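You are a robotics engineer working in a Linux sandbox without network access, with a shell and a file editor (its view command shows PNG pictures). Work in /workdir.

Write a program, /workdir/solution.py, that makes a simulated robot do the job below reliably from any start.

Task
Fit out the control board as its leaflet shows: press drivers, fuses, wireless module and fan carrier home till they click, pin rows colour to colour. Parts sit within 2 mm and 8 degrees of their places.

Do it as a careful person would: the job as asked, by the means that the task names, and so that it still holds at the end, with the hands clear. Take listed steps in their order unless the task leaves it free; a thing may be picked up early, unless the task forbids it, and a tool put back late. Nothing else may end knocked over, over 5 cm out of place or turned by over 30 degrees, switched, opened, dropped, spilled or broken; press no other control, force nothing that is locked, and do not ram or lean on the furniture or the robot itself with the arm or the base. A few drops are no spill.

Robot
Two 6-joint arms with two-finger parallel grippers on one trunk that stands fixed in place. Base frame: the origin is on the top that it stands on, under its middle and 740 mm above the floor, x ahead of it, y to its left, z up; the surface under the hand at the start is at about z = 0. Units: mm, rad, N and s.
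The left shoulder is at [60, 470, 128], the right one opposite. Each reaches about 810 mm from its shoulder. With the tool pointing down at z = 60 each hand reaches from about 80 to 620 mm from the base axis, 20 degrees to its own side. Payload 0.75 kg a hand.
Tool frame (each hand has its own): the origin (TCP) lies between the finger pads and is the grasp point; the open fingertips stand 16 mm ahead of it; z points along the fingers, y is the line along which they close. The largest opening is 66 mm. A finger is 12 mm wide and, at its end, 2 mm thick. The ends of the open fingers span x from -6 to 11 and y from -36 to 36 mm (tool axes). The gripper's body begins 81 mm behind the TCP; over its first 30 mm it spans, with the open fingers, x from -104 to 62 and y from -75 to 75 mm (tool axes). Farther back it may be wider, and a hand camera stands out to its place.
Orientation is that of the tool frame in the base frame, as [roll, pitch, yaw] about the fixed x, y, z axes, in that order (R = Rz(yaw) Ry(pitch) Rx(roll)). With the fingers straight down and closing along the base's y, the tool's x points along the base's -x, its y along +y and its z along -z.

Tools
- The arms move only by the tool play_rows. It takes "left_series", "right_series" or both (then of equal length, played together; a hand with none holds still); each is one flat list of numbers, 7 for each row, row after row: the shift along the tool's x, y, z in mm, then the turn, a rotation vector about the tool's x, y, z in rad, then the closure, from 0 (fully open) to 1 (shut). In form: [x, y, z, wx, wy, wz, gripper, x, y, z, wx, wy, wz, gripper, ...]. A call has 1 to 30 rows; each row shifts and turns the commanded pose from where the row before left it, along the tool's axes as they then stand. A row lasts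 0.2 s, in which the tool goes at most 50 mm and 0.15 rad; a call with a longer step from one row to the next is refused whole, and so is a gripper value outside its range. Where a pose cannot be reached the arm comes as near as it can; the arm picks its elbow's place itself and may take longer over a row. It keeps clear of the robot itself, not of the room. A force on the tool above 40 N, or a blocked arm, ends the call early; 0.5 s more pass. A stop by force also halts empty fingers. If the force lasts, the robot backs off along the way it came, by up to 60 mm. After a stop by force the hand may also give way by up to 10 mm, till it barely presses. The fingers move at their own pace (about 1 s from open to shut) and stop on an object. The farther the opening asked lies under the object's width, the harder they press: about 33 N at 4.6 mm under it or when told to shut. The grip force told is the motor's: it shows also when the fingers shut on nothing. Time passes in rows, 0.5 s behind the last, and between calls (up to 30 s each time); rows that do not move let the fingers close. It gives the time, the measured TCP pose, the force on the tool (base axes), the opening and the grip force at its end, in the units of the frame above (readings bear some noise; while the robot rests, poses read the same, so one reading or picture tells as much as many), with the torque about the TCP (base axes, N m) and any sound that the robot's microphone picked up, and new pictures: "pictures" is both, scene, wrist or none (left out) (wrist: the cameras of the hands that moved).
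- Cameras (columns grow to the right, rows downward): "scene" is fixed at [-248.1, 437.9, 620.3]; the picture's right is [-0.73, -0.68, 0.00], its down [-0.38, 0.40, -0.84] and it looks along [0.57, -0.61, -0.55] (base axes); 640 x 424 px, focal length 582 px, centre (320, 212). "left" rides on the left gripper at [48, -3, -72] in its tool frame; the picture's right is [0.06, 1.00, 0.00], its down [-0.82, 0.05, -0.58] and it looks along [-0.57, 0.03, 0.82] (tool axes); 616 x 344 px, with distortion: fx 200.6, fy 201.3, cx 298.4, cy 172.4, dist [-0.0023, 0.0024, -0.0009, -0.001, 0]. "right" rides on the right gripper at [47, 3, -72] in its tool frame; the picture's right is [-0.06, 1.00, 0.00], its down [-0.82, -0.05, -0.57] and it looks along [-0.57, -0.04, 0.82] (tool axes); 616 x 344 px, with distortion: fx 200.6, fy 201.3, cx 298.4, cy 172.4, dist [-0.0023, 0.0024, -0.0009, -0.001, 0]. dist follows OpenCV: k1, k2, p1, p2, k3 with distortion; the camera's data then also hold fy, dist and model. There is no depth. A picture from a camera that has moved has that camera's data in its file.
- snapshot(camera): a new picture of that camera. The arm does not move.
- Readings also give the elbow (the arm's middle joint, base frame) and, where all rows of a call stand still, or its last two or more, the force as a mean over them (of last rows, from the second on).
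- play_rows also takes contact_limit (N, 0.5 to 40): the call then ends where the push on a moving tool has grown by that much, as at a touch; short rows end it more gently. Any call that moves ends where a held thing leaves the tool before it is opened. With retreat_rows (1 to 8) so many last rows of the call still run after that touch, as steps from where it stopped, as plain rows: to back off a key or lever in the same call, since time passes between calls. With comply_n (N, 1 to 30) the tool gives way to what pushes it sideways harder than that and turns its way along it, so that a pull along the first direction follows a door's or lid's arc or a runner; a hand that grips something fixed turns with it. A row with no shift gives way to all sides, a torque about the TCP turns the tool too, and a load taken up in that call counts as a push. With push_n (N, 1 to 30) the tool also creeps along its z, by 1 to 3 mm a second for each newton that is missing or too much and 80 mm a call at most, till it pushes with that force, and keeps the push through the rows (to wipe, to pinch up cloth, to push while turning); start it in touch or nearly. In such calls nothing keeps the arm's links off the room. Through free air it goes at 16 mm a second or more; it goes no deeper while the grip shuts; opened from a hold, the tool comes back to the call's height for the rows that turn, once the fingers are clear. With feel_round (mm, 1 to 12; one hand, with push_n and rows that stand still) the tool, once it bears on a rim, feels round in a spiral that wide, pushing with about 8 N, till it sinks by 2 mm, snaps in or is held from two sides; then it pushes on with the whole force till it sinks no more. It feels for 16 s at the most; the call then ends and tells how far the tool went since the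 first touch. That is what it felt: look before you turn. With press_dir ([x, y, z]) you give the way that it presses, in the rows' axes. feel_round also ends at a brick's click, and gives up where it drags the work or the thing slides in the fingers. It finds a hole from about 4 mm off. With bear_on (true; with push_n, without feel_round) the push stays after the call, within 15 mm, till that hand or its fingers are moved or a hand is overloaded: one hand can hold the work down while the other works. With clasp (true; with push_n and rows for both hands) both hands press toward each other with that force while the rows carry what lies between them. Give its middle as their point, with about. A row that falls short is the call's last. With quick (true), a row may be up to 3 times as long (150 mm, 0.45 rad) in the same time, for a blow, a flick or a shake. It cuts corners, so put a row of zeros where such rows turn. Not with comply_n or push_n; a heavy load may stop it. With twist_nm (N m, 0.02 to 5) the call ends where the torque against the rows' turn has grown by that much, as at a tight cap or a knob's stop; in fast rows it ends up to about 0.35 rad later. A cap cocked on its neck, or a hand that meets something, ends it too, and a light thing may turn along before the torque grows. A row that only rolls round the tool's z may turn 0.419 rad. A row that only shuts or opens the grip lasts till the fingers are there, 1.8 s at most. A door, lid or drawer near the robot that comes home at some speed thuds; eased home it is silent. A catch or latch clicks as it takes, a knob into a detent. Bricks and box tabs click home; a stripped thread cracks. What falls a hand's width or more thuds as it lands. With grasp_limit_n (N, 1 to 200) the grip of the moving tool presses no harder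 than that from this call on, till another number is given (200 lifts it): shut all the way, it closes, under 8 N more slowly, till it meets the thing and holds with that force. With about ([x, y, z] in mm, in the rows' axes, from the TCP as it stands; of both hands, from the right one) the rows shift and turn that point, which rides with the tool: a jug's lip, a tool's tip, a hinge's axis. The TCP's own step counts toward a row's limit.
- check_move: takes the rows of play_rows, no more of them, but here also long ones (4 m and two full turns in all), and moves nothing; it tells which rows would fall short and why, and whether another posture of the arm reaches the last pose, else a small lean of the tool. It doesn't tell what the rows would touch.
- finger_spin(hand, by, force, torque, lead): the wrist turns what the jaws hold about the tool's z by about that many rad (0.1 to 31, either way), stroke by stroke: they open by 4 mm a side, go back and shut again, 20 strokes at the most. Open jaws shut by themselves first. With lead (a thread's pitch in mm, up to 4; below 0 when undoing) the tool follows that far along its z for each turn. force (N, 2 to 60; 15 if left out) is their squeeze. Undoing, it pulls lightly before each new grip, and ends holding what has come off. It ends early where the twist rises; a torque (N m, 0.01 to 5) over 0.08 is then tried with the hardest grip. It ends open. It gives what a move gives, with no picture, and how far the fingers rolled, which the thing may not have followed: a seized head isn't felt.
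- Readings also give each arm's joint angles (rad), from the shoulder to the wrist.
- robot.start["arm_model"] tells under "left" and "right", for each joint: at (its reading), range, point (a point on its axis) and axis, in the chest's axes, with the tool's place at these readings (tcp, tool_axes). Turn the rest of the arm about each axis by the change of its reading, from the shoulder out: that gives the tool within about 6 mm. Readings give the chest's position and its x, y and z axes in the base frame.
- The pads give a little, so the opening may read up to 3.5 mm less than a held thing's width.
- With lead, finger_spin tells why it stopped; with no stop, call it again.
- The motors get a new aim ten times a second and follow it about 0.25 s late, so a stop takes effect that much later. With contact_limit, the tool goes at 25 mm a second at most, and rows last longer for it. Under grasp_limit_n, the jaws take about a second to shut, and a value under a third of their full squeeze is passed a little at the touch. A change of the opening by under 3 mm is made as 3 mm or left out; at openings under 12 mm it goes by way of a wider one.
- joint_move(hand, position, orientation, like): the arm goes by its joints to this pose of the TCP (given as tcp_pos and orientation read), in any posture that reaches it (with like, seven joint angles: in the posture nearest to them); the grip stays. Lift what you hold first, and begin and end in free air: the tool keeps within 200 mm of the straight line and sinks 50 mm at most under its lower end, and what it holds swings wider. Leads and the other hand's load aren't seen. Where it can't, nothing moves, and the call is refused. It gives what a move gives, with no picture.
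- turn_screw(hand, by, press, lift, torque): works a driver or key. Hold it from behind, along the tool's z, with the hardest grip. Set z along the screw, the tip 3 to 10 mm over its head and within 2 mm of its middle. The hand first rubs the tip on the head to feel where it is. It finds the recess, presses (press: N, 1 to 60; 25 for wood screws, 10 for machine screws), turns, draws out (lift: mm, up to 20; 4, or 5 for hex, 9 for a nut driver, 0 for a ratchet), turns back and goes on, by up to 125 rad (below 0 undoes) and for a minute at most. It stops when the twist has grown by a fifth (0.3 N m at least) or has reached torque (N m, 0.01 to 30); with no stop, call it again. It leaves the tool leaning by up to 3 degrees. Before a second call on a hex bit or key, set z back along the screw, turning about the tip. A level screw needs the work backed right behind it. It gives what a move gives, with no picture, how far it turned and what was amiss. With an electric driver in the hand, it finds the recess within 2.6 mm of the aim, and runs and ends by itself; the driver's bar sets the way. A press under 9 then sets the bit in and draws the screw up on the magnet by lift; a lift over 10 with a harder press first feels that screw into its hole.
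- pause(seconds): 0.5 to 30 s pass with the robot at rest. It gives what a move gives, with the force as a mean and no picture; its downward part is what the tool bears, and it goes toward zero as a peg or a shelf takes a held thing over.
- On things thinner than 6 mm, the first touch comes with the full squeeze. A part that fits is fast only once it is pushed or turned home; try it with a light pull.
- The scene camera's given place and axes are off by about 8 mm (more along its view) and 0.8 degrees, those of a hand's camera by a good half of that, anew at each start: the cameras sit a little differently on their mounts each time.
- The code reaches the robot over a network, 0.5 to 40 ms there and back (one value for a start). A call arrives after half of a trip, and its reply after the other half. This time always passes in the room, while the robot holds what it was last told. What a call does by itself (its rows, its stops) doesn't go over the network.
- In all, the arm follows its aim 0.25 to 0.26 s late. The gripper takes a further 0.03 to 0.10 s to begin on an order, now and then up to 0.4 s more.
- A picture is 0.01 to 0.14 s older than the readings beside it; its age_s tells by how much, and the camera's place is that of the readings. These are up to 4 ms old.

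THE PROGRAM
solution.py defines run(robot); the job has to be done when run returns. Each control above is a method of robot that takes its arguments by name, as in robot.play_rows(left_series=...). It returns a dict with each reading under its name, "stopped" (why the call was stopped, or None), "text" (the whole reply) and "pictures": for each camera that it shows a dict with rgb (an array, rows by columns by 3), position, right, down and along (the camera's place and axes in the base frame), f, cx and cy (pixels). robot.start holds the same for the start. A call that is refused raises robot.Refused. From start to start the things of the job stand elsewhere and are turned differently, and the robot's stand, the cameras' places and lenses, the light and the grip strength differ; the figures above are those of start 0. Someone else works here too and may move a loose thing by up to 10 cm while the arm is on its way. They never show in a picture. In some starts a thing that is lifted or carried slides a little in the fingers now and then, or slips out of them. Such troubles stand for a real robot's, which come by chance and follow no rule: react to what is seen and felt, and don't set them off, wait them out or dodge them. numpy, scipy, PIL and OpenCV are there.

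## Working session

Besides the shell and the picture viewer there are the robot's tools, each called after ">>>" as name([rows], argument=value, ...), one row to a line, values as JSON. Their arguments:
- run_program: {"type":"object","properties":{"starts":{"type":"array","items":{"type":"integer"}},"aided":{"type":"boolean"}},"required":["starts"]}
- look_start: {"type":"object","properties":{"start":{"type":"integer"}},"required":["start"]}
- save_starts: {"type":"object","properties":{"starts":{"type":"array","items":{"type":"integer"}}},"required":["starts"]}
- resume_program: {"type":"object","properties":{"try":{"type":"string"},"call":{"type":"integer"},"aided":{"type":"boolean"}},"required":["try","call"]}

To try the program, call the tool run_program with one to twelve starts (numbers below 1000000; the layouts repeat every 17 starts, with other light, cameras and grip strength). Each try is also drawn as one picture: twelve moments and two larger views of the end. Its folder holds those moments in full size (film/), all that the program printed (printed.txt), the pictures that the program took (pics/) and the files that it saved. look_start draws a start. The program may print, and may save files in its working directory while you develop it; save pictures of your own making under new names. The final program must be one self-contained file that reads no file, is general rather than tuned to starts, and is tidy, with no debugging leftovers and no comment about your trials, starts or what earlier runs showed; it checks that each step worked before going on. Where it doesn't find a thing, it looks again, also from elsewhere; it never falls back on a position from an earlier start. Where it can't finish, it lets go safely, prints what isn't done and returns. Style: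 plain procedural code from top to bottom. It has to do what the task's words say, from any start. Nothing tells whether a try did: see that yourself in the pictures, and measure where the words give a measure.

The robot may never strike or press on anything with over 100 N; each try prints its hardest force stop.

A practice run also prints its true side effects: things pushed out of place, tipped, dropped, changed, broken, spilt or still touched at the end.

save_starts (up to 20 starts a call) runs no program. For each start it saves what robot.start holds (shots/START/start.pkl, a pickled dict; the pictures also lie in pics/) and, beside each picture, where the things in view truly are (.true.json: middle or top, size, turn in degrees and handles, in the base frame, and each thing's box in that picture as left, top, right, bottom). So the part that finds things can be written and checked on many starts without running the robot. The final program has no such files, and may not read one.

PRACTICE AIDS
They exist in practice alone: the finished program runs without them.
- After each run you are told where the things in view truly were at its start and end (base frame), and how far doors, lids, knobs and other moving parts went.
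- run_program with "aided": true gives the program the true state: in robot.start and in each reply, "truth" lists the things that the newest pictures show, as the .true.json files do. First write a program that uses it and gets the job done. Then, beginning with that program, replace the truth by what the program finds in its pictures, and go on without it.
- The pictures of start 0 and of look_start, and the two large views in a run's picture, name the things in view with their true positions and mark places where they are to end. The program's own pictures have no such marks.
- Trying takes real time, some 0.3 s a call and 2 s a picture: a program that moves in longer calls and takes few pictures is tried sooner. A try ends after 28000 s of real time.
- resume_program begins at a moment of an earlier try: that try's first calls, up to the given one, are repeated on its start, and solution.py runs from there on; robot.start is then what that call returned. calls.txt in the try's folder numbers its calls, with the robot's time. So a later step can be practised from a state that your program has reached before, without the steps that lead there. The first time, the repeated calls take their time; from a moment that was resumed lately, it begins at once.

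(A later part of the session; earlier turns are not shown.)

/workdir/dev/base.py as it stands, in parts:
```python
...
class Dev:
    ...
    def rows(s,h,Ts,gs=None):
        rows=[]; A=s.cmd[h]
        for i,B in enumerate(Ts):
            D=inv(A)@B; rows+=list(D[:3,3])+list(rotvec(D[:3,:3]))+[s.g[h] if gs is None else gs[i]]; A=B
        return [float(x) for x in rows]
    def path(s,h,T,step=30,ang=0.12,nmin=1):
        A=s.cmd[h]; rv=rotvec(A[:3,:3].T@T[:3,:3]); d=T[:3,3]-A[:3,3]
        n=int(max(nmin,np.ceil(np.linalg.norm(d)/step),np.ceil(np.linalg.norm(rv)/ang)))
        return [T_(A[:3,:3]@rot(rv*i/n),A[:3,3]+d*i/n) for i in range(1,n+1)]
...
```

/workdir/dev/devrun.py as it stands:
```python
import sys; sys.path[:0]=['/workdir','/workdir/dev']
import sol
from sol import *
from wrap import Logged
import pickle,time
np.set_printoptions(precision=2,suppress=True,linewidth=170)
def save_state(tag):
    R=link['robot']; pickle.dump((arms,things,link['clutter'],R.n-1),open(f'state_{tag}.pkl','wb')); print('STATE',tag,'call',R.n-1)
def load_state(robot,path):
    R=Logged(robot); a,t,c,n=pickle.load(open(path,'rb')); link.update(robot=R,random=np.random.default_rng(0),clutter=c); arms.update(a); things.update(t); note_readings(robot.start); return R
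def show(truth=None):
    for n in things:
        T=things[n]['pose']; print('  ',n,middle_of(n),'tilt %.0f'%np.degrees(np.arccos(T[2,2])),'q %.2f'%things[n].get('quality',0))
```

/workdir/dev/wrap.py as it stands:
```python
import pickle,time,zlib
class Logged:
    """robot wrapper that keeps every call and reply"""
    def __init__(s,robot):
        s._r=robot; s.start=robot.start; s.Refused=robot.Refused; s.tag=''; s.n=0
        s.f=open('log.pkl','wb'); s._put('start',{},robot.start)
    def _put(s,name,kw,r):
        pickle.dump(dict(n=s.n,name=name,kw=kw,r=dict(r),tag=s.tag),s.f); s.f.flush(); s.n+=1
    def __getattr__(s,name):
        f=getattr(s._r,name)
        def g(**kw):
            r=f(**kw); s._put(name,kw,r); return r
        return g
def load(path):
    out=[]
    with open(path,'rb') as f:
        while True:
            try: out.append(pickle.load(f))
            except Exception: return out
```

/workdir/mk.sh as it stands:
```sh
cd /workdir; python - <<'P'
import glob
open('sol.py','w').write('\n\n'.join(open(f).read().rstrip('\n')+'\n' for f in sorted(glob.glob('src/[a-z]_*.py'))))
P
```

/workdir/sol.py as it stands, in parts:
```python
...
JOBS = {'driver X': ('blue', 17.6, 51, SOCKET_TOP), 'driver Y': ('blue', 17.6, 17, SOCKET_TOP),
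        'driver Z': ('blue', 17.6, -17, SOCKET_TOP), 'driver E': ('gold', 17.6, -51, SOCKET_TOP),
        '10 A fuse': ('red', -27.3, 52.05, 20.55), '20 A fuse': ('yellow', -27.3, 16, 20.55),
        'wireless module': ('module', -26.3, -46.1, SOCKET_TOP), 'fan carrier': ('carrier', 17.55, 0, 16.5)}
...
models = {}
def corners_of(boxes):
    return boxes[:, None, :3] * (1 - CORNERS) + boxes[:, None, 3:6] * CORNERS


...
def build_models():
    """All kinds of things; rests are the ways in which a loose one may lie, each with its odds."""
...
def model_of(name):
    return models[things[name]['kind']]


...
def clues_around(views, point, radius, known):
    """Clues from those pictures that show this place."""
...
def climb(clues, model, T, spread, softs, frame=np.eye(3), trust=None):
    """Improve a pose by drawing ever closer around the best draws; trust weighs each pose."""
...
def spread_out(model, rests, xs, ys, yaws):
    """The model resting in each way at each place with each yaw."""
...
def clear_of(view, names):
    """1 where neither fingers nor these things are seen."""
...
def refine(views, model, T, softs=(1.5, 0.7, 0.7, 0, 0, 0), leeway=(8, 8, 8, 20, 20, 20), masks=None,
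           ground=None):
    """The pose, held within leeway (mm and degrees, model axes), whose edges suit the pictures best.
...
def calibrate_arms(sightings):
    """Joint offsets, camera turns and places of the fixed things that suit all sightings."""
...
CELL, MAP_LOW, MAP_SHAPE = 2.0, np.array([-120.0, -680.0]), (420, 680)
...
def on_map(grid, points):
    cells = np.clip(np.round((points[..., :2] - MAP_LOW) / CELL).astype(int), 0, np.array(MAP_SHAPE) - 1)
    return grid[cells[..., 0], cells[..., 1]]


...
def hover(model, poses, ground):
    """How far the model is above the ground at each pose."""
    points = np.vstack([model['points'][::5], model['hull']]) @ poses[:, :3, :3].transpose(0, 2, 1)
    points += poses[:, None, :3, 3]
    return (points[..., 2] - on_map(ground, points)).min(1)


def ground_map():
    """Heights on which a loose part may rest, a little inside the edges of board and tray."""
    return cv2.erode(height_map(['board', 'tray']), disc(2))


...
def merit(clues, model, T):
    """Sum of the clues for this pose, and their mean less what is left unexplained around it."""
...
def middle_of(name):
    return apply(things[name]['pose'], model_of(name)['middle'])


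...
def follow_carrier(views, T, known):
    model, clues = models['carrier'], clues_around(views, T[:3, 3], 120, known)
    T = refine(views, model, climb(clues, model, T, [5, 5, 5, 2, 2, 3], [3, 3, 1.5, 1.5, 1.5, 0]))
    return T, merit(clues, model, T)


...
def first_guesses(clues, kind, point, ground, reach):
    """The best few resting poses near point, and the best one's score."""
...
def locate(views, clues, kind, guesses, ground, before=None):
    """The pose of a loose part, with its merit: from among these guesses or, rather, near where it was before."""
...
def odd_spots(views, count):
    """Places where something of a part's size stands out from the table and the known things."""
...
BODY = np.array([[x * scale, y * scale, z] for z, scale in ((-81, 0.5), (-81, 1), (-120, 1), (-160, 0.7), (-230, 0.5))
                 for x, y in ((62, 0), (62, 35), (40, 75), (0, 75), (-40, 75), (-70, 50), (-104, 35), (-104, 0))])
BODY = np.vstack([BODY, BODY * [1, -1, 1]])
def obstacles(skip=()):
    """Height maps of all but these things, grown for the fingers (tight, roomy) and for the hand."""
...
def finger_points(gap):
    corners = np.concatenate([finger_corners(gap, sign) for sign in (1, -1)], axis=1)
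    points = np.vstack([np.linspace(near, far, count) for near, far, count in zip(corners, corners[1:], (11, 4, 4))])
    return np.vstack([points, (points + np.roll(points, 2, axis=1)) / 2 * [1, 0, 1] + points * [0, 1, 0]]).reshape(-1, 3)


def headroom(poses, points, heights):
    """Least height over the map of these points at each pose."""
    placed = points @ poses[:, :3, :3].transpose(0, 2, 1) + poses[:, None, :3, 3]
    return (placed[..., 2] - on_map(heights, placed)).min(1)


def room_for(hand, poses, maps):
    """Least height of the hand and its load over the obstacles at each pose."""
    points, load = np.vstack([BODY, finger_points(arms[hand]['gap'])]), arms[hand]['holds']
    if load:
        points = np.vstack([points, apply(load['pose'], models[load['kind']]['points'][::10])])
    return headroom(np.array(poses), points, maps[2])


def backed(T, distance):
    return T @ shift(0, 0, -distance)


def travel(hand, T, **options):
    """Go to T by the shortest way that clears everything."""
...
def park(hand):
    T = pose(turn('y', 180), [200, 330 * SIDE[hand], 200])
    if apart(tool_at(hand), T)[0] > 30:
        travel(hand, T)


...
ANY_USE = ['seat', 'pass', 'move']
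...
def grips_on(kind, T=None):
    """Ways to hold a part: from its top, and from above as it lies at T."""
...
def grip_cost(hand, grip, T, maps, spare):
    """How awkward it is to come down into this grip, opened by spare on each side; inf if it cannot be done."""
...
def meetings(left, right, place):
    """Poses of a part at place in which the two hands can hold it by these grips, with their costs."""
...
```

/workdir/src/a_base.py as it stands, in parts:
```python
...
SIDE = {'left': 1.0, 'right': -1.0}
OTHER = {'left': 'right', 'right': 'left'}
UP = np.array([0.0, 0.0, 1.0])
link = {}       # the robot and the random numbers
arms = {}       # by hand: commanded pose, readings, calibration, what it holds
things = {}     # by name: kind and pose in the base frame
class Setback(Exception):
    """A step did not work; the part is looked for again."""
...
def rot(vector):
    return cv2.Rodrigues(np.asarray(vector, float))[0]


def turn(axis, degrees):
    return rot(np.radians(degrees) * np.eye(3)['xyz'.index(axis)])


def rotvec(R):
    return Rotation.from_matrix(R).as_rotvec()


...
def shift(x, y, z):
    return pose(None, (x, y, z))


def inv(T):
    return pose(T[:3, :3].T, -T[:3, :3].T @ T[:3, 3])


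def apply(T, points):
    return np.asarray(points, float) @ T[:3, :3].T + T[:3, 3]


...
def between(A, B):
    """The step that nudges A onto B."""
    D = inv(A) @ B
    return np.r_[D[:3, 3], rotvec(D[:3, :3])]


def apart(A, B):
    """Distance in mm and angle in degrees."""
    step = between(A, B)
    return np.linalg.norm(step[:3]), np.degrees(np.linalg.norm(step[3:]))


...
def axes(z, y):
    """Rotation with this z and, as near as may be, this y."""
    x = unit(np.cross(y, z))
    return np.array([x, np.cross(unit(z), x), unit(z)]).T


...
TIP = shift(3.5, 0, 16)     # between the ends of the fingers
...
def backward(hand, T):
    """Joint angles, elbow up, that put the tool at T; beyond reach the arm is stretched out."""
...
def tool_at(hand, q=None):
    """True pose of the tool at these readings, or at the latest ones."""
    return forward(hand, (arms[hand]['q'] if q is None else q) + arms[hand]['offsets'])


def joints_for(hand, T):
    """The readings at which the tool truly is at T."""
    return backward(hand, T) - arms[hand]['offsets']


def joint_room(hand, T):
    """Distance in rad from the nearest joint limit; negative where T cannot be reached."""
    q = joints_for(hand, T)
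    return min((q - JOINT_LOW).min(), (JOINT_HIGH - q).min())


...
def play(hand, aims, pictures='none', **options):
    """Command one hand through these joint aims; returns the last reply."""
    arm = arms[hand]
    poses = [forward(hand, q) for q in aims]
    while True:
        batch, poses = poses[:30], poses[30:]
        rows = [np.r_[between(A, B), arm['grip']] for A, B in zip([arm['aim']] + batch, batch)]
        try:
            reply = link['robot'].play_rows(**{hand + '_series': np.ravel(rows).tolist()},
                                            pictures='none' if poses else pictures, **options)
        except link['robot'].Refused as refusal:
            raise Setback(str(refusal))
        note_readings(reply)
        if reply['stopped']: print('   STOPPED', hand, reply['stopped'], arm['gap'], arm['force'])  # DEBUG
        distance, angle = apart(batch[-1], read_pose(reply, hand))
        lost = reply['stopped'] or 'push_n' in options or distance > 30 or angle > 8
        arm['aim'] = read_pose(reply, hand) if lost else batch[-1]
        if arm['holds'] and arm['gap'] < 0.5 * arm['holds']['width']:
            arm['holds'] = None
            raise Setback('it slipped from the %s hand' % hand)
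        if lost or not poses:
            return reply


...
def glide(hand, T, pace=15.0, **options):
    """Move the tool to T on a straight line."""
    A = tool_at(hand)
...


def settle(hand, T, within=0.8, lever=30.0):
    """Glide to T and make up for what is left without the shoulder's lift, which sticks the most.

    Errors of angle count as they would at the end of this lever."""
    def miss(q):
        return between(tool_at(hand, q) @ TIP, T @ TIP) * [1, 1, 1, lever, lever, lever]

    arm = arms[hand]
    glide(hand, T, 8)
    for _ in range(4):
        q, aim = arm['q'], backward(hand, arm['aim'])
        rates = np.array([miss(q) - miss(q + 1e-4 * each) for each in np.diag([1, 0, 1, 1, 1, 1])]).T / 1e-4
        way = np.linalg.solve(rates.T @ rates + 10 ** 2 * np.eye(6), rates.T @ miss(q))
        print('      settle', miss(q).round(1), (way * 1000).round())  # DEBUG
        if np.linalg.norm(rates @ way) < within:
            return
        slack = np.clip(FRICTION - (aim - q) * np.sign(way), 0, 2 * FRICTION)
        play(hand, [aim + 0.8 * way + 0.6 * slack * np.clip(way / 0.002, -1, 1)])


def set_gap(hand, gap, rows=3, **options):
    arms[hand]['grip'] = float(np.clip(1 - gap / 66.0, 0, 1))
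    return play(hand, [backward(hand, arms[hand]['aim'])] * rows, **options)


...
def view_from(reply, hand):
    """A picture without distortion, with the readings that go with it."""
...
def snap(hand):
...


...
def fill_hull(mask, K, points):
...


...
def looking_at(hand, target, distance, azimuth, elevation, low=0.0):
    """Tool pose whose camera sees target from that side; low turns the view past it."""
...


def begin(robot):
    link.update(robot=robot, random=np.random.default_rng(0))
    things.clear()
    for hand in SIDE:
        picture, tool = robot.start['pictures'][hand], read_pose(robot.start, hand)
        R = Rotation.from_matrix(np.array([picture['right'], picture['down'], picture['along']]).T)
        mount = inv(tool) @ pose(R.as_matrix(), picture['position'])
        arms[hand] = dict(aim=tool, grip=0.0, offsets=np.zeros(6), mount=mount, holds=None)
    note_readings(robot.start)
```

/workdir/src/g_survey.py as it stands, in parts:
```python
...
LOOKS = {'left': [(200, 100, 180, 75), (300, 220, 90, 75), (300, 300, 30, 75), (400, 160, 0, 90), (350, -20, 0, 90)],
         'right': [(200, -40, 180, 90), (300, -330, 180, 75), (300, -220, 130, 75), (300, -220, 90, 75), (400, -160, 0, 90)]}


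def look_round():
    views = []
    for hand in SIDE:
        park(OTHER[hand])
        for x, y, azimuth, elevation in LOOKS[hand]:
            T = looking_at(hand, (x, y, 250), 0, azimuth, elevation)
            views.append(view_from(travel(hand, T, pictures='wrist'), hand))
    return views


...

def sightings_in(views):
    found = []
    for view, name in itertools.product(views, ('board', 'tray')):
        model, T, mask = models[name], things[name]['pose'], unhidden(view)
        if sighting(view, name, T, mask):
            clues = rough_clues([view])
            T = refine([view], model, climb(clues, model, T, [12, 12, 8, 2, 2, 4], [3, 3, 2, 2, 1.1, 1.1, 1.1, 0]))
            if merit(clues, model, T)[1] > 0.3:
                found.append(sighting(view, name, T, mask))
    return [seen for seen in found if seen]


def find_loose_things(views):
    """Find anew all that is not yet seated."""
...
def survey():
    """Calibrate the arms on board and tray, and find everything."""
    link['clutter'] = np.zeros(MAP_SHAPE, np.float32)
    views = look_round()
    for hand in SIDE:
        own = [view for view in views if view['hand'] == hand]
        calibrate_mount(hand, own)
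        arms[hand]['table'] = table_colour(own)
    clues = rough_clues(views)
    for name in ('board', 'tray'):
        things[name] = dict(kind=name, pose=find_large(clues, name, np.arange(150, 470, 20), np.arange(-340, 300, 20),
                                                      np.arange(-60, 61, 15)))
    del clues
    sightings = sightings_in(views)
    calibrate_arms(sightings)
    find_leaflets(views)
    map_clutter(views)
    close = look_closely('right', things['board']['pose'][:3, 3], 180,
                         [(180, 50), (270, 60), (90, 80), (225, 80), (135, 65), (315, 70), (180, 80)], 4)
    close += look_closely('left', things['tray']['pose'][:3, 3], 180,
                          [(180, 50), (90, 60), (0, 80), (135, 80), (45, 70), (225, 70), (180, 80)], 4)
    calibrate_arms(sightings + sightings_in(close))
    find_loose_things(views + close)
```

View /workdir/v/a.png

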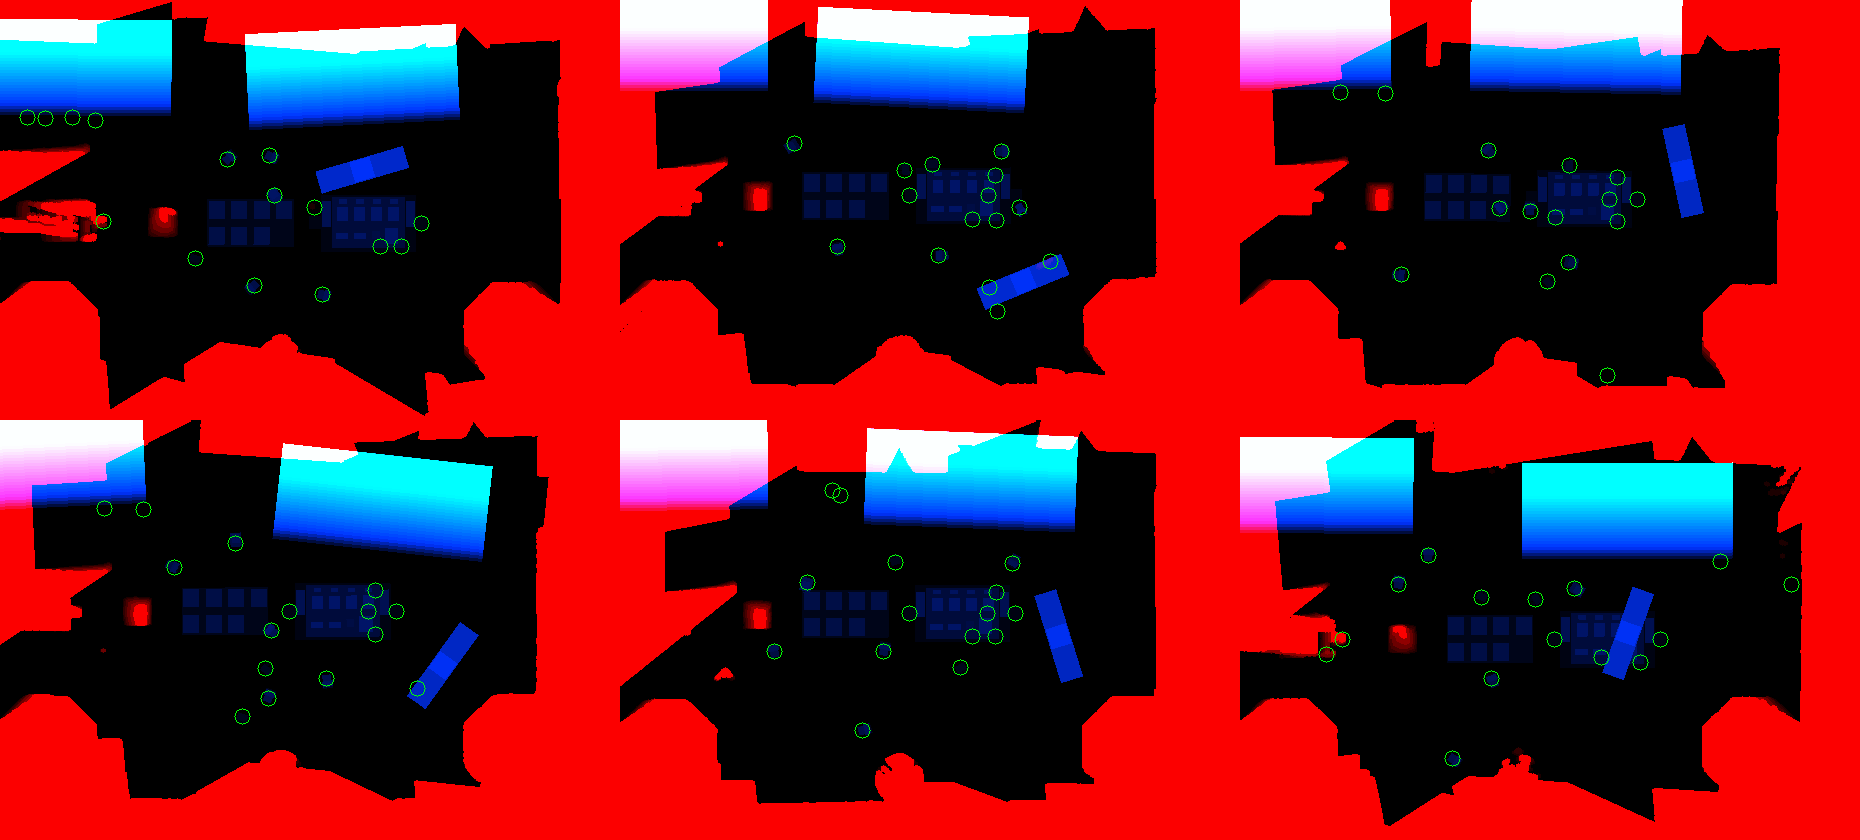

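```bash
cd /workdir; ls runs/017_start0 runs/017_start0/film | head -30; df -h /workdir | tail -1; du -sh runs; python - <<'P'
s=open('src/a_base.py').read()
s=s.replace("""        if reply['stopped']: print(""","""        link['clicks'] += any(line.startswith('heard') and 'snap' in line for line in reply['text'].splitlines())
        if 'heard' in reply['text']: print('   HEARD', [l for l in reply['text'].splitlines() if 'heard' in l])  # DEBUG
        if reply['stopped']: print(""")
s=s.replace("link.update(robot=robot, random=np.random.default_rng(0))","link.update(robot=robot, random=np.random.default_rng(0), clicks=0, clutter=np.zeros(MAP_SHAPE, np.float32))")
s=s.replace("        print('      settle', miss(q).round(1), (way * 1000).round())  # DEBUG\n","")
s=s.replace("""        if arm['holds'] and arm['gap'] < 0.5 * arm['holds']['width']:""","""        if arm['holds'] and (arm['gap'] < 0.5 * arm['holds']['width'] or 'left the' in (reply['stopped'] or '')):""")
s=s.replace("""def set_gap(hand, gap, rows=3, **options):
    arms[hand]['grip'] = float(np.clip(1 - gap / 66.0, 0, 1))
    return play(hand, [backward(hand, arms[hand]['aim'])] * rows, **options)
""","""def stay(hand, rows=1, **options):
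    return play(hand, [backward(hand, arms[hand]['aim'])] * rows, **options)


def open_to(hand, gap):
    \"\"\"The fingers go to this gap during the next rows.\"\"\"
    arms[hand]['grip'] = float(np.clip(1 - gap / 66.0, 0, 1))


def set_gap(hand, gap):
    open_to(hand, gap)
    stay(hand)
""")
open('src/a_base.py','w').write(s)

s=open('src/g_survey.py').read()
a=s.index('def look_round'); b=s.index('def sightings_in')
s=s[:a]+'''BOARD_SIDES = [(180, 50), (270, 60), (90, 80), (225, 80), (135, 65), (315, 70), (180, 80)]
TRAY_SIDES = [(180, 50), (90, 60), (0, 80), (135, 80), (45, 70), (225, 70), (180, 80)]


def look_round(stray=0):
    """Pictures of the whole table, from places up to stray mm beside the usual ones."""
    views = []
    for hand in SIDE:
        park(OTHER[hand])
        open_to(hand, 66)
        for x, y, azimuth, elevation in LOOKS[hand]:
            dx, dy, dz, da = link['random'].uniform(-stray, stray, 4)
            T = looking_at(hand, (x + dx, y + dy, 250 - abs(dz)), 0, azimuth + da / 2, elevation)
            if joint_room(hand, T) < 0.05 or room_for(hand, [T], obstacles())[0] < 25:
                T = looking_at(hand, (x, y, 250), 0, azimuth, elevation)
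            views.append(view_from(travel(hand, T, pictures='wrist'), hand))
    return views


def look_closely(hand, point, distance, sides, count):
    """Pictures of point from the first of these sides that the hand can get to."""
    views, maps = [], obstacles()
    for azimuth, elevation in sides:
        T = looking_at(hand, point, distance, azimuth, elevation, 15)
        if len(views) < count and joint_room(hand, T) > 0.1 and room_for(hand, [T], maps)[0] > 20:
            park(OTHER[hand])
            views.append(view_from(travel(hand, T, pictures='wrist'), hand))
    return views


def look_at_fixtures():
    return (look_closely('right', things['board']['pose'][:3, 3], 180, BOARD_SIDES, 4)
            + look_closely('left', things['tray']['pose'][:3, 3], 180, TRAY_SIDES, 4))


'''+s[b:]
s=s.replace("    link['clutter'] = np.zeros(MAP_SHAPE, np.float32)\n","")
a=s.index("    close = look_closely('right'")
s=s[:a]+'''    close = look_at_fixtures()
    calibrate_arms(sightings + sightings_in(close))
    find_loose_things(views + close)


def loose(kind=None):
    """Names of the parts, of one kind or of all, that lie about."""
    return [name for name in JOBS if name in things and not things[name].get('seated') and kind in (None, JOBS[name][0])]


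def search(kind, stray):
    """Look round again, and ever more closely till a part of this kind is found."""
    views = look_round(stray)
    find_loose_things(views)
    if not loose(kind):
        views += look_at_fixtures()
        find_loose_things(views)
    if not loose(kind):
        for point in odd_spots(views, 6):
            sides = [(azimuth, 65) for azimuth in link['random'].permutation(np.arange(0, 360, 30))]
            views += look_closely('left' if point[1] > 0 else 'right', point, 140, sides, 1)
        find_loose_things(views)
'''
s=s.replace("(400, -160, 0, 90)]}\n\n\nBOARD_SIDES","(400, -160, 0, 90)]}\nBOARD_SIDES")
open('src/g_survey.py','w').write(s)
P
cat > src/h_work.py <<'P'
# ---------------------------------------------------------------- picking up

HALF_TURN = pose(turn('z', 180))
SYMMETRIC = ('red', 'yellow', 'carrier')


def others(name):
    return [other for other in things if other != name]


def places_for(name):
    """The poses on the board in which this part is right."""
    place = shift(*JOBS[name][1:])
    return [place, place @ HALF_TURN] if JOBS[name][0] in SYMMETRIC else [place]


def seating_cost(name, grip):
    """How awkward it is for the right hand to put the part in its place with this grip."""
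    reach = max(joint_room('right', things['board']['pose'] @ place @ grip['tool']) for place in places_for(name))
    return 20 * max(0.3 - reach, 0) if reach > 0.03 else np.inf


def relocate(name, views):
    """Find the loose thing again in these close pictures."""
    thing, point = things[name], middle_of(name)
    if thing['kind'] == 'carrier':
        T, (_, quality) = follow_carrier(views, thing['pose'], others(name))
    else:
        clues, ground = clues_around(views, point, 36, others(name)), ground_map()
        guesses = first_guesses(clues, thing['kind'], point, ground, 8)[0]
        T, (_, quality) = locate(views, clues, thing['kind'], guesses, ground, thing['pose'])
    print('   relocate', name, np.round(between(thing['pose'], T) * [1, 1, 1, 57, 57, 57], 1), round(quality, 2))  # DEBUG
    if quality < 0.1:
        raise Setback('it is not where it was')
    thing.update(pose=T, quality=quality)


def best_grip(hand, name, uses, T=None, near=None):
    """The least awkward grip for one of these uses, or None; near is a tool pose to stay close to."""
    T, maps, best = things[name]['pose'] if T is None else T, obstacles([name]), dict(total=np.inf)
    T = shift(0, 0, np.clip(-hover(models[JOBS[name][0]], T[None], ground_map())[0], 0, 3)) @ T
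    for grip in sorted(grips_on(JOBS[name][0], T), key=lambda each: each['cost']):
        for spare in (5, 2.5):
            if grip['use'] in uses and grip['cost'] < best['total']:
                total = grip_cost(hand, grip, T, maps, spare)
                total += 0 if near is None else apart(near, T @ grip['tool'])[1] / 25
                if uses == ['pass']:
                    total += 1.5 * (grip['tool'][2, 0] < -0.5)
                if uses == ['seat']:
                    total += seating_cost(name, grip)
                best = min(best, dict(grip, spare=spare, total=total), key=lambda each: each['total'])
    return best if best['total'] < np.inf else None


def close_on(hand, name, grip, T):
    """Shut the fingers on a thing at T, which squares it up between them."""
    set_gap(hand, 0)
    print('   gap', hand, arms[hand]['gap'], grip['width'], arms[hand]['squeeze'], arms[hand]['force'])  # DEBUG
    if not max(grip['width'] - 4.5, 2) < arms[hand]['gap'] < grip['width'] + 1.5:
        set_gap(hand, max(grip['width'], arms[hand]['gap']) + 6)
        glide(hand, backed(tool_at(hand), 45))
        raise Setback('the grip missed')
    held = inv(tool_at(hand)) @ T
    closing, middle = held[:3, grip['axis']], apply(held, grip['middle'])
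    square = pose(rot(np.cross(closing * np.sign(closing[1]), [0, 1, 0])))
    arms[hand]['holds'] = dict(grip, name=name, kind=JOBS[name][0],
                               pose=shift(middle[0], 0, middle[2]) @ square @ shift(*-middle) @ held)


def load_pose(hand):
    return tool_at(hand) @ arms[hand]['holds']['pose']


def see_load(hand, views, doubt=1.0):
    """Measure how the thing sits in the hand, and which way round it is."""
    load = arms[hand]['holds']
    model, T, frame = models[load['kind']], load_pose(hand), tool_at(hand)[:3, :3]
    clues = clues_around(views, apply(T, model['middle']), model['radius'] + 12 * doubt, list(things))
    T = climb(clues, model, T, np.array([1.5, 0.5, 1.5, 2, 5, 2]) * [doubt, 1, doubt, 1, doubt, 1], [1.5] * int(2 * doubt) + [0] * 3, frame)
    T = refine(views, model, T, leeway=(1.5, 1.5, 1.5, 4, 4, 4))
    new = inv(tool_at(hand)) @ T  # DEBUG
    D = new @ inv(load['pose'])  # DEBUG
    print('   load', hand, np.round(apply(new, model['middle']) - apply(load['pose'], model['middle']), 1), np.round(np.degrees(rotvec(D[:3, :3])), 1), np.round(merit(clues, model, T), 2), 'flipped', np.round(merit(clues, model, T @ HALF_TURN), 2), 'gap', arms[hand]['gap'])  # DEBUG
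    load['pose'] = inv(tool_at(hand)) @ T


def pick(hand, name, uses):
    park(OTHER[hand])
    views, grip = [], None
    for distance in (65, 28, 0):
        grip = best_grip(hand, name, uses, near=tool_at(hand) if grip else None)
        if not grip:
            raise Setback('no way to grip it')
        T = things[name]['pose'] @ grip['tool']
        print('   grip', hand, grip['use'], grip['axis'], round(grip['total'], 1), grip['spare'], T[:3, 2].round(2), T[:3, 3].round())  # DEBUG
        open_to(hand, grip['width'] + 2 * grip['spare'])
        if distance:
            views.append(view_from(travel(hand, backed(T, distance), pictures='wrist'), hand))
            relocate(name, views)
    if np.linalg.norm(between(T, tool_at(hand))[[0, 1, 3, 4, 5]] * [1, 1, 30, 30, 30]) > 4:
        travel(hand, backed(T, 25))
    settle(hand, T)
    print('   at', between(T, tool_at(hand)).round(2), arms[hand]['force'])  # DEBUG
    close_on(hand, name, grip, things[name]['pose'])
    del things[name]
    glide(hand, shift(0, 0, 45) @ tool_at(hand))


def release(hand):
    """Open the fingers and draw them back; returns a picture from there."""
    load, arms[hand]['holds'] = arms[hand]['holds'], None
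    set_gap(hand, load['width'] + 8)
    return view_from(glide(hand, backed(tool_at(hand), 35), pictures='wrist'), hand)


# ---------------------------------------------------------------- setting down within reach

def free_spots(radius, hands, near):
    """Places on the bare table that these hands reach, the roomiest and nearest first."""
    room = cv2.distanceTransform((obstacles()[0] < 1).astype(np.uint8), cv2.DIST_L2, 3) * CELL
    spots = np.array(list(itertools.product(np.arange(130, 500, 15), np.arange(-540, 400, 15), [0.0])))
    cost = np.maximum(radius - on_map(room, spots), 0) + np.linalg.norm(spots[:, :2] - near, axis=1) / 15
    for hand in hands:
        cost += np.maximum(np.abs(np.hypot(spots[:, 0] - 60, spots[:, 1] - 470 * SIDE[hand]) - 400) - 150, 0)
    return spots[np.argsort(cost)]


def plan_setting_down(hand):
    """A resting pose for the load from which it is easily taken further, and the tool's pose for that."""
    load, maps, plans = arms[hand]['holds'], obstacles(), []
    model, fingers = models[load['kind']], finger_points(load['width'] + 8)
    rest = min(model['rests'], key=lambda R: (load['pose'][:3, :3] @ R[2])[2])
    large = load['kind'] == 'carrier'
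    spots = free_spots(110, {hand, 'right'}, (320, -400)) if large else free_spots(45, SIDE, (230, 0))
    for spot in spots[:120:10]:
        for T in spread_out(model, [rest], spot[:1], spot[1:2], np.arange(0, 360, 30)):
            tool = T @ inv(load['pose'])
            tool[2, 3] += max(0.5 - apply(tool, fingers)[:, 2].min(), 0)
            if (min(joint_room(hand, tool), joint_room(hand, shift(0, 0, 40) @ tool)) > 0.1
                    and room_for(hand, [tool], maps)[0] > -1 and headroom(tool[None], BODY, maps[2])[0] > 5):
                grip = best_grip('right', load['name'], ['seat'], T) or best_grip('left', load['name'], ['pass'], T)
                plans.append(((grip['total'] if grip else 50) + apart(tool, tool_at(hand))[1] / 200, T, tool))
        if plans and min(plan[0] for plan in plans) < 6:
            break
    if not plans:
        raise Setback('no place to set it down')
    return min(plans, key=lambda each: each[0])[1:]


def set_down(hand):
    load = arms[hand]['holds']
    T, tool = plan_setting_down(hand)
    print('   set down', hand, T[:3, 3].round(), tool[:3, 2].round(2))  # DEBUG
    park(OTHER[hand])
    travel(hand, shift(0, 0, 35) @ tool)
    settle(hand, tool, 1.5)
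    things[load['name']] = dict(kind=load['kind'], pose=T)
    relocate(load['name'], [release(hand)])


def easiest_pick(name):
    """Cost and hand of the least awkward grip of any use."""
    return min(((best_grip(hand, name, ANY_USE) or dict(total=np.inf))['total'], hand) for hand in SIDE)


def shift_aside(name):
    cost, hand = easiest_pick(name)
    if cost == np.inf:
        raise Setback('no way to grip the %s' % name)
    pick(hand, name, ANY_USE)
    set_down(hand)


def neighbours(kind, T, distance):
    """The loose things that come this near, seen from above, to a part at T; the nearest first."""
    own, gaps = apply(T, models[kind]['points'][::8])[:, None, :2], {}
    for name in loose():
        if things[name]['pose'] is not T:
            gaps[name] = np.linalg.norm(own - apply(things[name]['pose'], model_of(name)['points'][::8])[:, :2], axis=2).min()
    return sorted((name for name in gaps if gaps[name] < distance), key=gaps.get)


# ---------------------------------------------------------------- from hand to hand

def plan_meeting(pairs):
    """The best of these pairs of tool poses on a part (cost, left, right), and the part's pose for it."""
    maps, plans, spot = obstacles(), [], free_spots(40, SIDE, (230, 0))[0]
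    for (number, (extra, left, right)), height in itertools.product(enumerate(pairs), (60, 130, 200)):
        for cost, T in meetings(left, right, spot + height * UP):
            room = headroom(np.array([T @ left, T @ right]), BODY, maps[2]).min()
            if room > 10 and extra < np.inf:
                plans.append((extra + cost + max(25 - room, 0) / 15 + height / 60, number, T))
    if not plans:
        raise Setback('the hands cannot meet')
    return min(plans, key=lambda each: each[0])[1:]


def hand_over():
    load = arms['left']['holds']
    grips = [grip for grip in grips_on(load['kind']) if grip['axis'] != load['axis']]
    number, T = plan_meeting([(seating_cost(load['name'], grip), inv(load['pose']), grip['tool']) for grip in grips])
    grip = grips[number]
    views = [view_from(travel('left', T @ inv(load['pose']), pictures='wrist'), 'left')]
    print('   meet', T[:3, 3], tool_at('left')[:3, 2], (T @ grip['tool'])[:3, 2], arms['left']['q'], joints_for('right', T @ grip['tool']))  # DEBUG
    see_load('left', views)
    open_to('right', grip['width'] + 10)
    for move, distance in ((travel, 50), (glide, 18)):
        views.append(view_from(move('right', backed(load_pose('left') @ grip['tool'], distance), pictures='wrist'), 'right'))
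        see_load('left', views)
    T = load_pose('left')
    settle('right', T @ grip['tool'])
    print('   at', between(T @ grip['tool'], tool_at('right')).round(2), arms['right']['force'])  # DEBUG
    close_on('right', load['name'], grip, T)
    see_load('right', [release('left'), snap('right')])
    park('left')


def inspect():
    """Show the right hand's load to the left camera, from the side."""
    load = arms['right']['holds']
    right, middle = inv(load['pose']), models[load['kind']]['middle']
    sides = [backed(pose(axes(sign * right[:3, 1], -sign * right[:3, 0]), middle) @ inv(TIP), 35) for sign in (1, -1)]
    number, T = plan_meeting([(0, left, right) for left in sides])
    own = view_from(travel('right', T @ right, pictures='wrist'), 'right')
    open_to('left', 50)
    see_load('right', [view_from(travel('left', load_pose('right') @ sides[number], pictures='wrist'), 'left'), own], 2.5)
    park('left')


def fetch(name):
    """Get the part into the right hand, held from its top."""
    for _ in range(4):
        direct, passed = best_grip('right', name, ['seat']), best_grip('left', name, ['pass'])
        least = easiest_pick(name)[0]
        near = [other for other in neighbours(JOBS[name][0], things[name]['pose'], 40) if easiest_pick(other)[0] < least - 8]
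        if near:
            shift_aside(near[0])
        elif direct and direct['total'] < least + 8:
            return pick('right', name, ['seat'])
        elif passed and passed['total'] < least + 8:
            pick('left', name, ['pass'])
            return hand_over()
        else:
            shift_aside(name)
    raise Setback('it cannot be taken from its top')


# ---------------------------------------------------------------- pressing home

def see_board(view):
    """The board's pose as this picture of the right hand shows it."""
    mask, load = clear_of(view, [name for name in things if name in JOBS]), arms['right']['holds']
    if load:
        for corners in corners_of(models[load['kind']]['boxes'] + np.r_[[-1.5] * 3, [1.5] * 3, 0]):
            fill_hull(mask, view['K'], apply(inv(arms['right']['mount']) @ load['pose'], corners))
    T = refine([view], models['board'], things['board']['pose'], leeway=(3, 3, 3, 1, 1, 1), masks=[mask])
    print('   board', (between(things['board']['pose'], T) * [1, 1, 1, 57, 57, 57]).round(2))  # DEBUG
    return T


def line_up(name):
    """Bring the pins just over their holes; returns the part's place as the right hand sees it."""
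    load, board, model = arms['right']['holds'], things['board']['pose'], models[JOBS[name][0]]
    place = max(places_for(name), key=lambda each: joint_room('right', board @ each @ inv(load['pose'])))

    def over(height):
        return board @ place @ shift(0, 0, model['pins'] + height) @ inv(load['pose'])

    if joint_room('right', over(0)) < 0 or over(0)[2, 2] > -0.8 or apply(inv(load['pose']), TIP[:3, 3])[2] < -1.2:
        raise Setback('it sits badly in the fingers')
    for move, height in ((travel, 28), (glide, 9)):
        view = view_from(move('right', over(height), pictures='wrist'), 'right')
        if load['kind'] == 'carrier':
            see_load('right', [view], 2.0)
        board = see_board(view)
    settle('right', over(2.5), 0.6, model['radius'] + 15)
    glide('right', shift(0, 0, -1.5) @ tool_at('right'))
    return board @ place


def push(force, rows, **options):
    reply = stay('right', rows, push_n=force, press_dir=(-tool_at('right')[2, :3]).tolist(), **options)
    print('   push', force, [l[-20:] for l in reply['text'].split('\n') if 'went' in l], arms['right']['force'], arms['right']['gap'])  # DEBUG
    return reply


def plug_in(goal, clicks):
    """Feel for the holes, then push till it clicks; tells whether the pins went in."""
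    pins = models[arms['right']['holds']['kind']]['pins']
    print('   over', (between(goal, load_pose('right')) * [1, 1, 1, 57, 57, 57]).round(2))  # DEBUG
    caught = push(12, 5, feel_round=3)['stopped']
    for force in (20, 29):
        off = between(goal, load_pose('right'))
        print('   now', (off * [1, 1, 1, 57, 57, 57]).round(2))  # DEBUG
        if link['clicks'] == clicks and (off[2] < pins - 2.5 or force == 20 and (caught or np.hypot(*off[:2]) < 1.5)):
            push(force, 20)
    return link['clicks'] > clicks or between(goal, load_pose('right'))[2] < pins - 3


def press_top(goal, kind):
    """Press on the part with the shut fingertips."""
    model = models[kind]
    top = apply(goal, [0, 0, model['boxes'][:, 5].max()])
    T = pose(axes(-UP, tool_at('right')[:3, 1]), top + 5 * UP) @ inv(TIP)
    set_gap('right', 0)
    settle('right', T)
    glide('right', shift(0, 0, -2) @ tool_at('right'))
    push(27, 25)
    open_to('right', 30)
    return view_from(glide('right', backed(T, 35), pictures='wrist'), 'right')


def press_home(name):
    kind, clicks = JOBS[name][0], link['clicks']
    for attempt in range(3):
        if attempt and kind != 'carrier':
            inspect()
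        goal = line_up(name)
        if plug_in(goal, clicks):
            break
        glide('right', shift(0, 0, 30) @ tool_at('right'))
    else:
        raise Setback('it does not go in')
    view = release('right')
    if link['clicks'] == clicks:
        view = press_top(goal, kind)
    things[name] = dict(kind=kind, pose=things['board']['pose'] @ shift(*JOBS[name][1:]))
    goal = see_board(view) @ shift(*JOBS[name][1:])
    height = between(goal, refine([view], models[kind], goal, leeway=(0.1, 0.1, 4, 1, 1, 1)))[2]
    clues = clues_around([view], goal[:3, 3], models[kind]['radius'] + 15, others(name))
    print('   seated', link['clicks'] - clicks, round(height, 2), [np.round(merit(clues, model_of(name), U), 2) for U in (goal, goal @ HALF_TURN, goal @ shift(0, 0, 4))])  # DEBUG
    if merit(clues, models[kind], goal)[0] < 0 or link['clicks'] == clicks and height > 1.2:
        raise Setback('it is not home')
    things[name]['seated'] = True


# ---------------------------------------------------------------- the job

def let_go():
    """Set down what the hands hold and take them out of the way."""
    for hand in sorted(arms, key=lambda each: bool(arms[each]['holds'])):
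        try:
            if arms[hand]['holds']:
                set_down(hand)
            park(hand)
        except Setback as setback:
            print('%s hand: %s' % (hand, setback))


def fit(name):
    """Put one part in its place, of equal ones the handiest."""
    kind = JOBS[name][0]
    if not loose(kind):
        raise Setback('it is not to be seen')
    handiest = min(loose(kind), key=lambda each: easiest_pick(each)[0])
    swapped = {name: handiest, handiest: name}
    things.update({swapped[each]: things.pop(each) for each in swapped if each in things})
    for other in neighbours(kind, things['board']['pose'] @ places_for(name)[0], 25):
        if other != name:
            shift_aside(other)
    fetch(name)
    press_home(name)


def run(robot):
    begin(robot)
    build_models()
    survey()
    for name in JOBS:
        for attempt in range(7):
            try:
                link['hook'](name, attempt)  # DEBUG
                if attempt:
                    search(JOBS[name][0], 20 * (attempt - 1))
                fit(name)
                break
            except Setback as setback:
                print('%s: %s' % (name, setback))
                let_go()
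        else:
            break
    let_go()
    left = [name for name in JOBS if not things.get(name, {}).get('seated')]
    print('not done: ' + ', '.join(left) if left else 'all parts are home')
P
sh mk.sh
cat >> dev/devrun.py <<'P'
def hook(name,attempt):
    R=link['robot']; R.tag=name; print('==',name,attempt,'call',R.n-1,'cpu %.0f'%time.process_time(),flush=True)
    pickle.dump((arms,things,link['clutter'],R.n-1),open(f'state_{R.n-1}.pkl','wb'))
    if name=='driver X' and attempt==0: show()
def full(robot):
    link['hook']=hook; sol.run(Logged(robot))
    import resource; print('cpu %.0f mem %.0f'%(time.process_time(),resource.getrusage(0).ru_maxrss/1e3))
P
sed -i 's/link.update(robot=R,random=np.random.default_rng(0),clutter=c)/link.update(robot=R,random=np.random.default_rng(0),clutter=c,clicks=0)/' dev/devrun.py
cat > solution.py <<'P'
import sys; sys.path[:0]=['/workdir','/workdir/dev']
import devrun
def run(robot): devrun.full(robot)
P
python -c "import sol"
```

```text
runs/017_start0:
calls.txt
film
film.png
log.pkl
pics
printed.txt
solution.py

runs/017_start0/film:
00_80s.png
01_95s.png
02_95s.png
03_104s.png
04_110s.png
05_119s.png
06_119s.png
07_125s.png
08_138s.png
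09_148s.png
10_148s.png
11_154s.png
/dev/vda        252G  2.4G   79G   3% /
720M	runs
```

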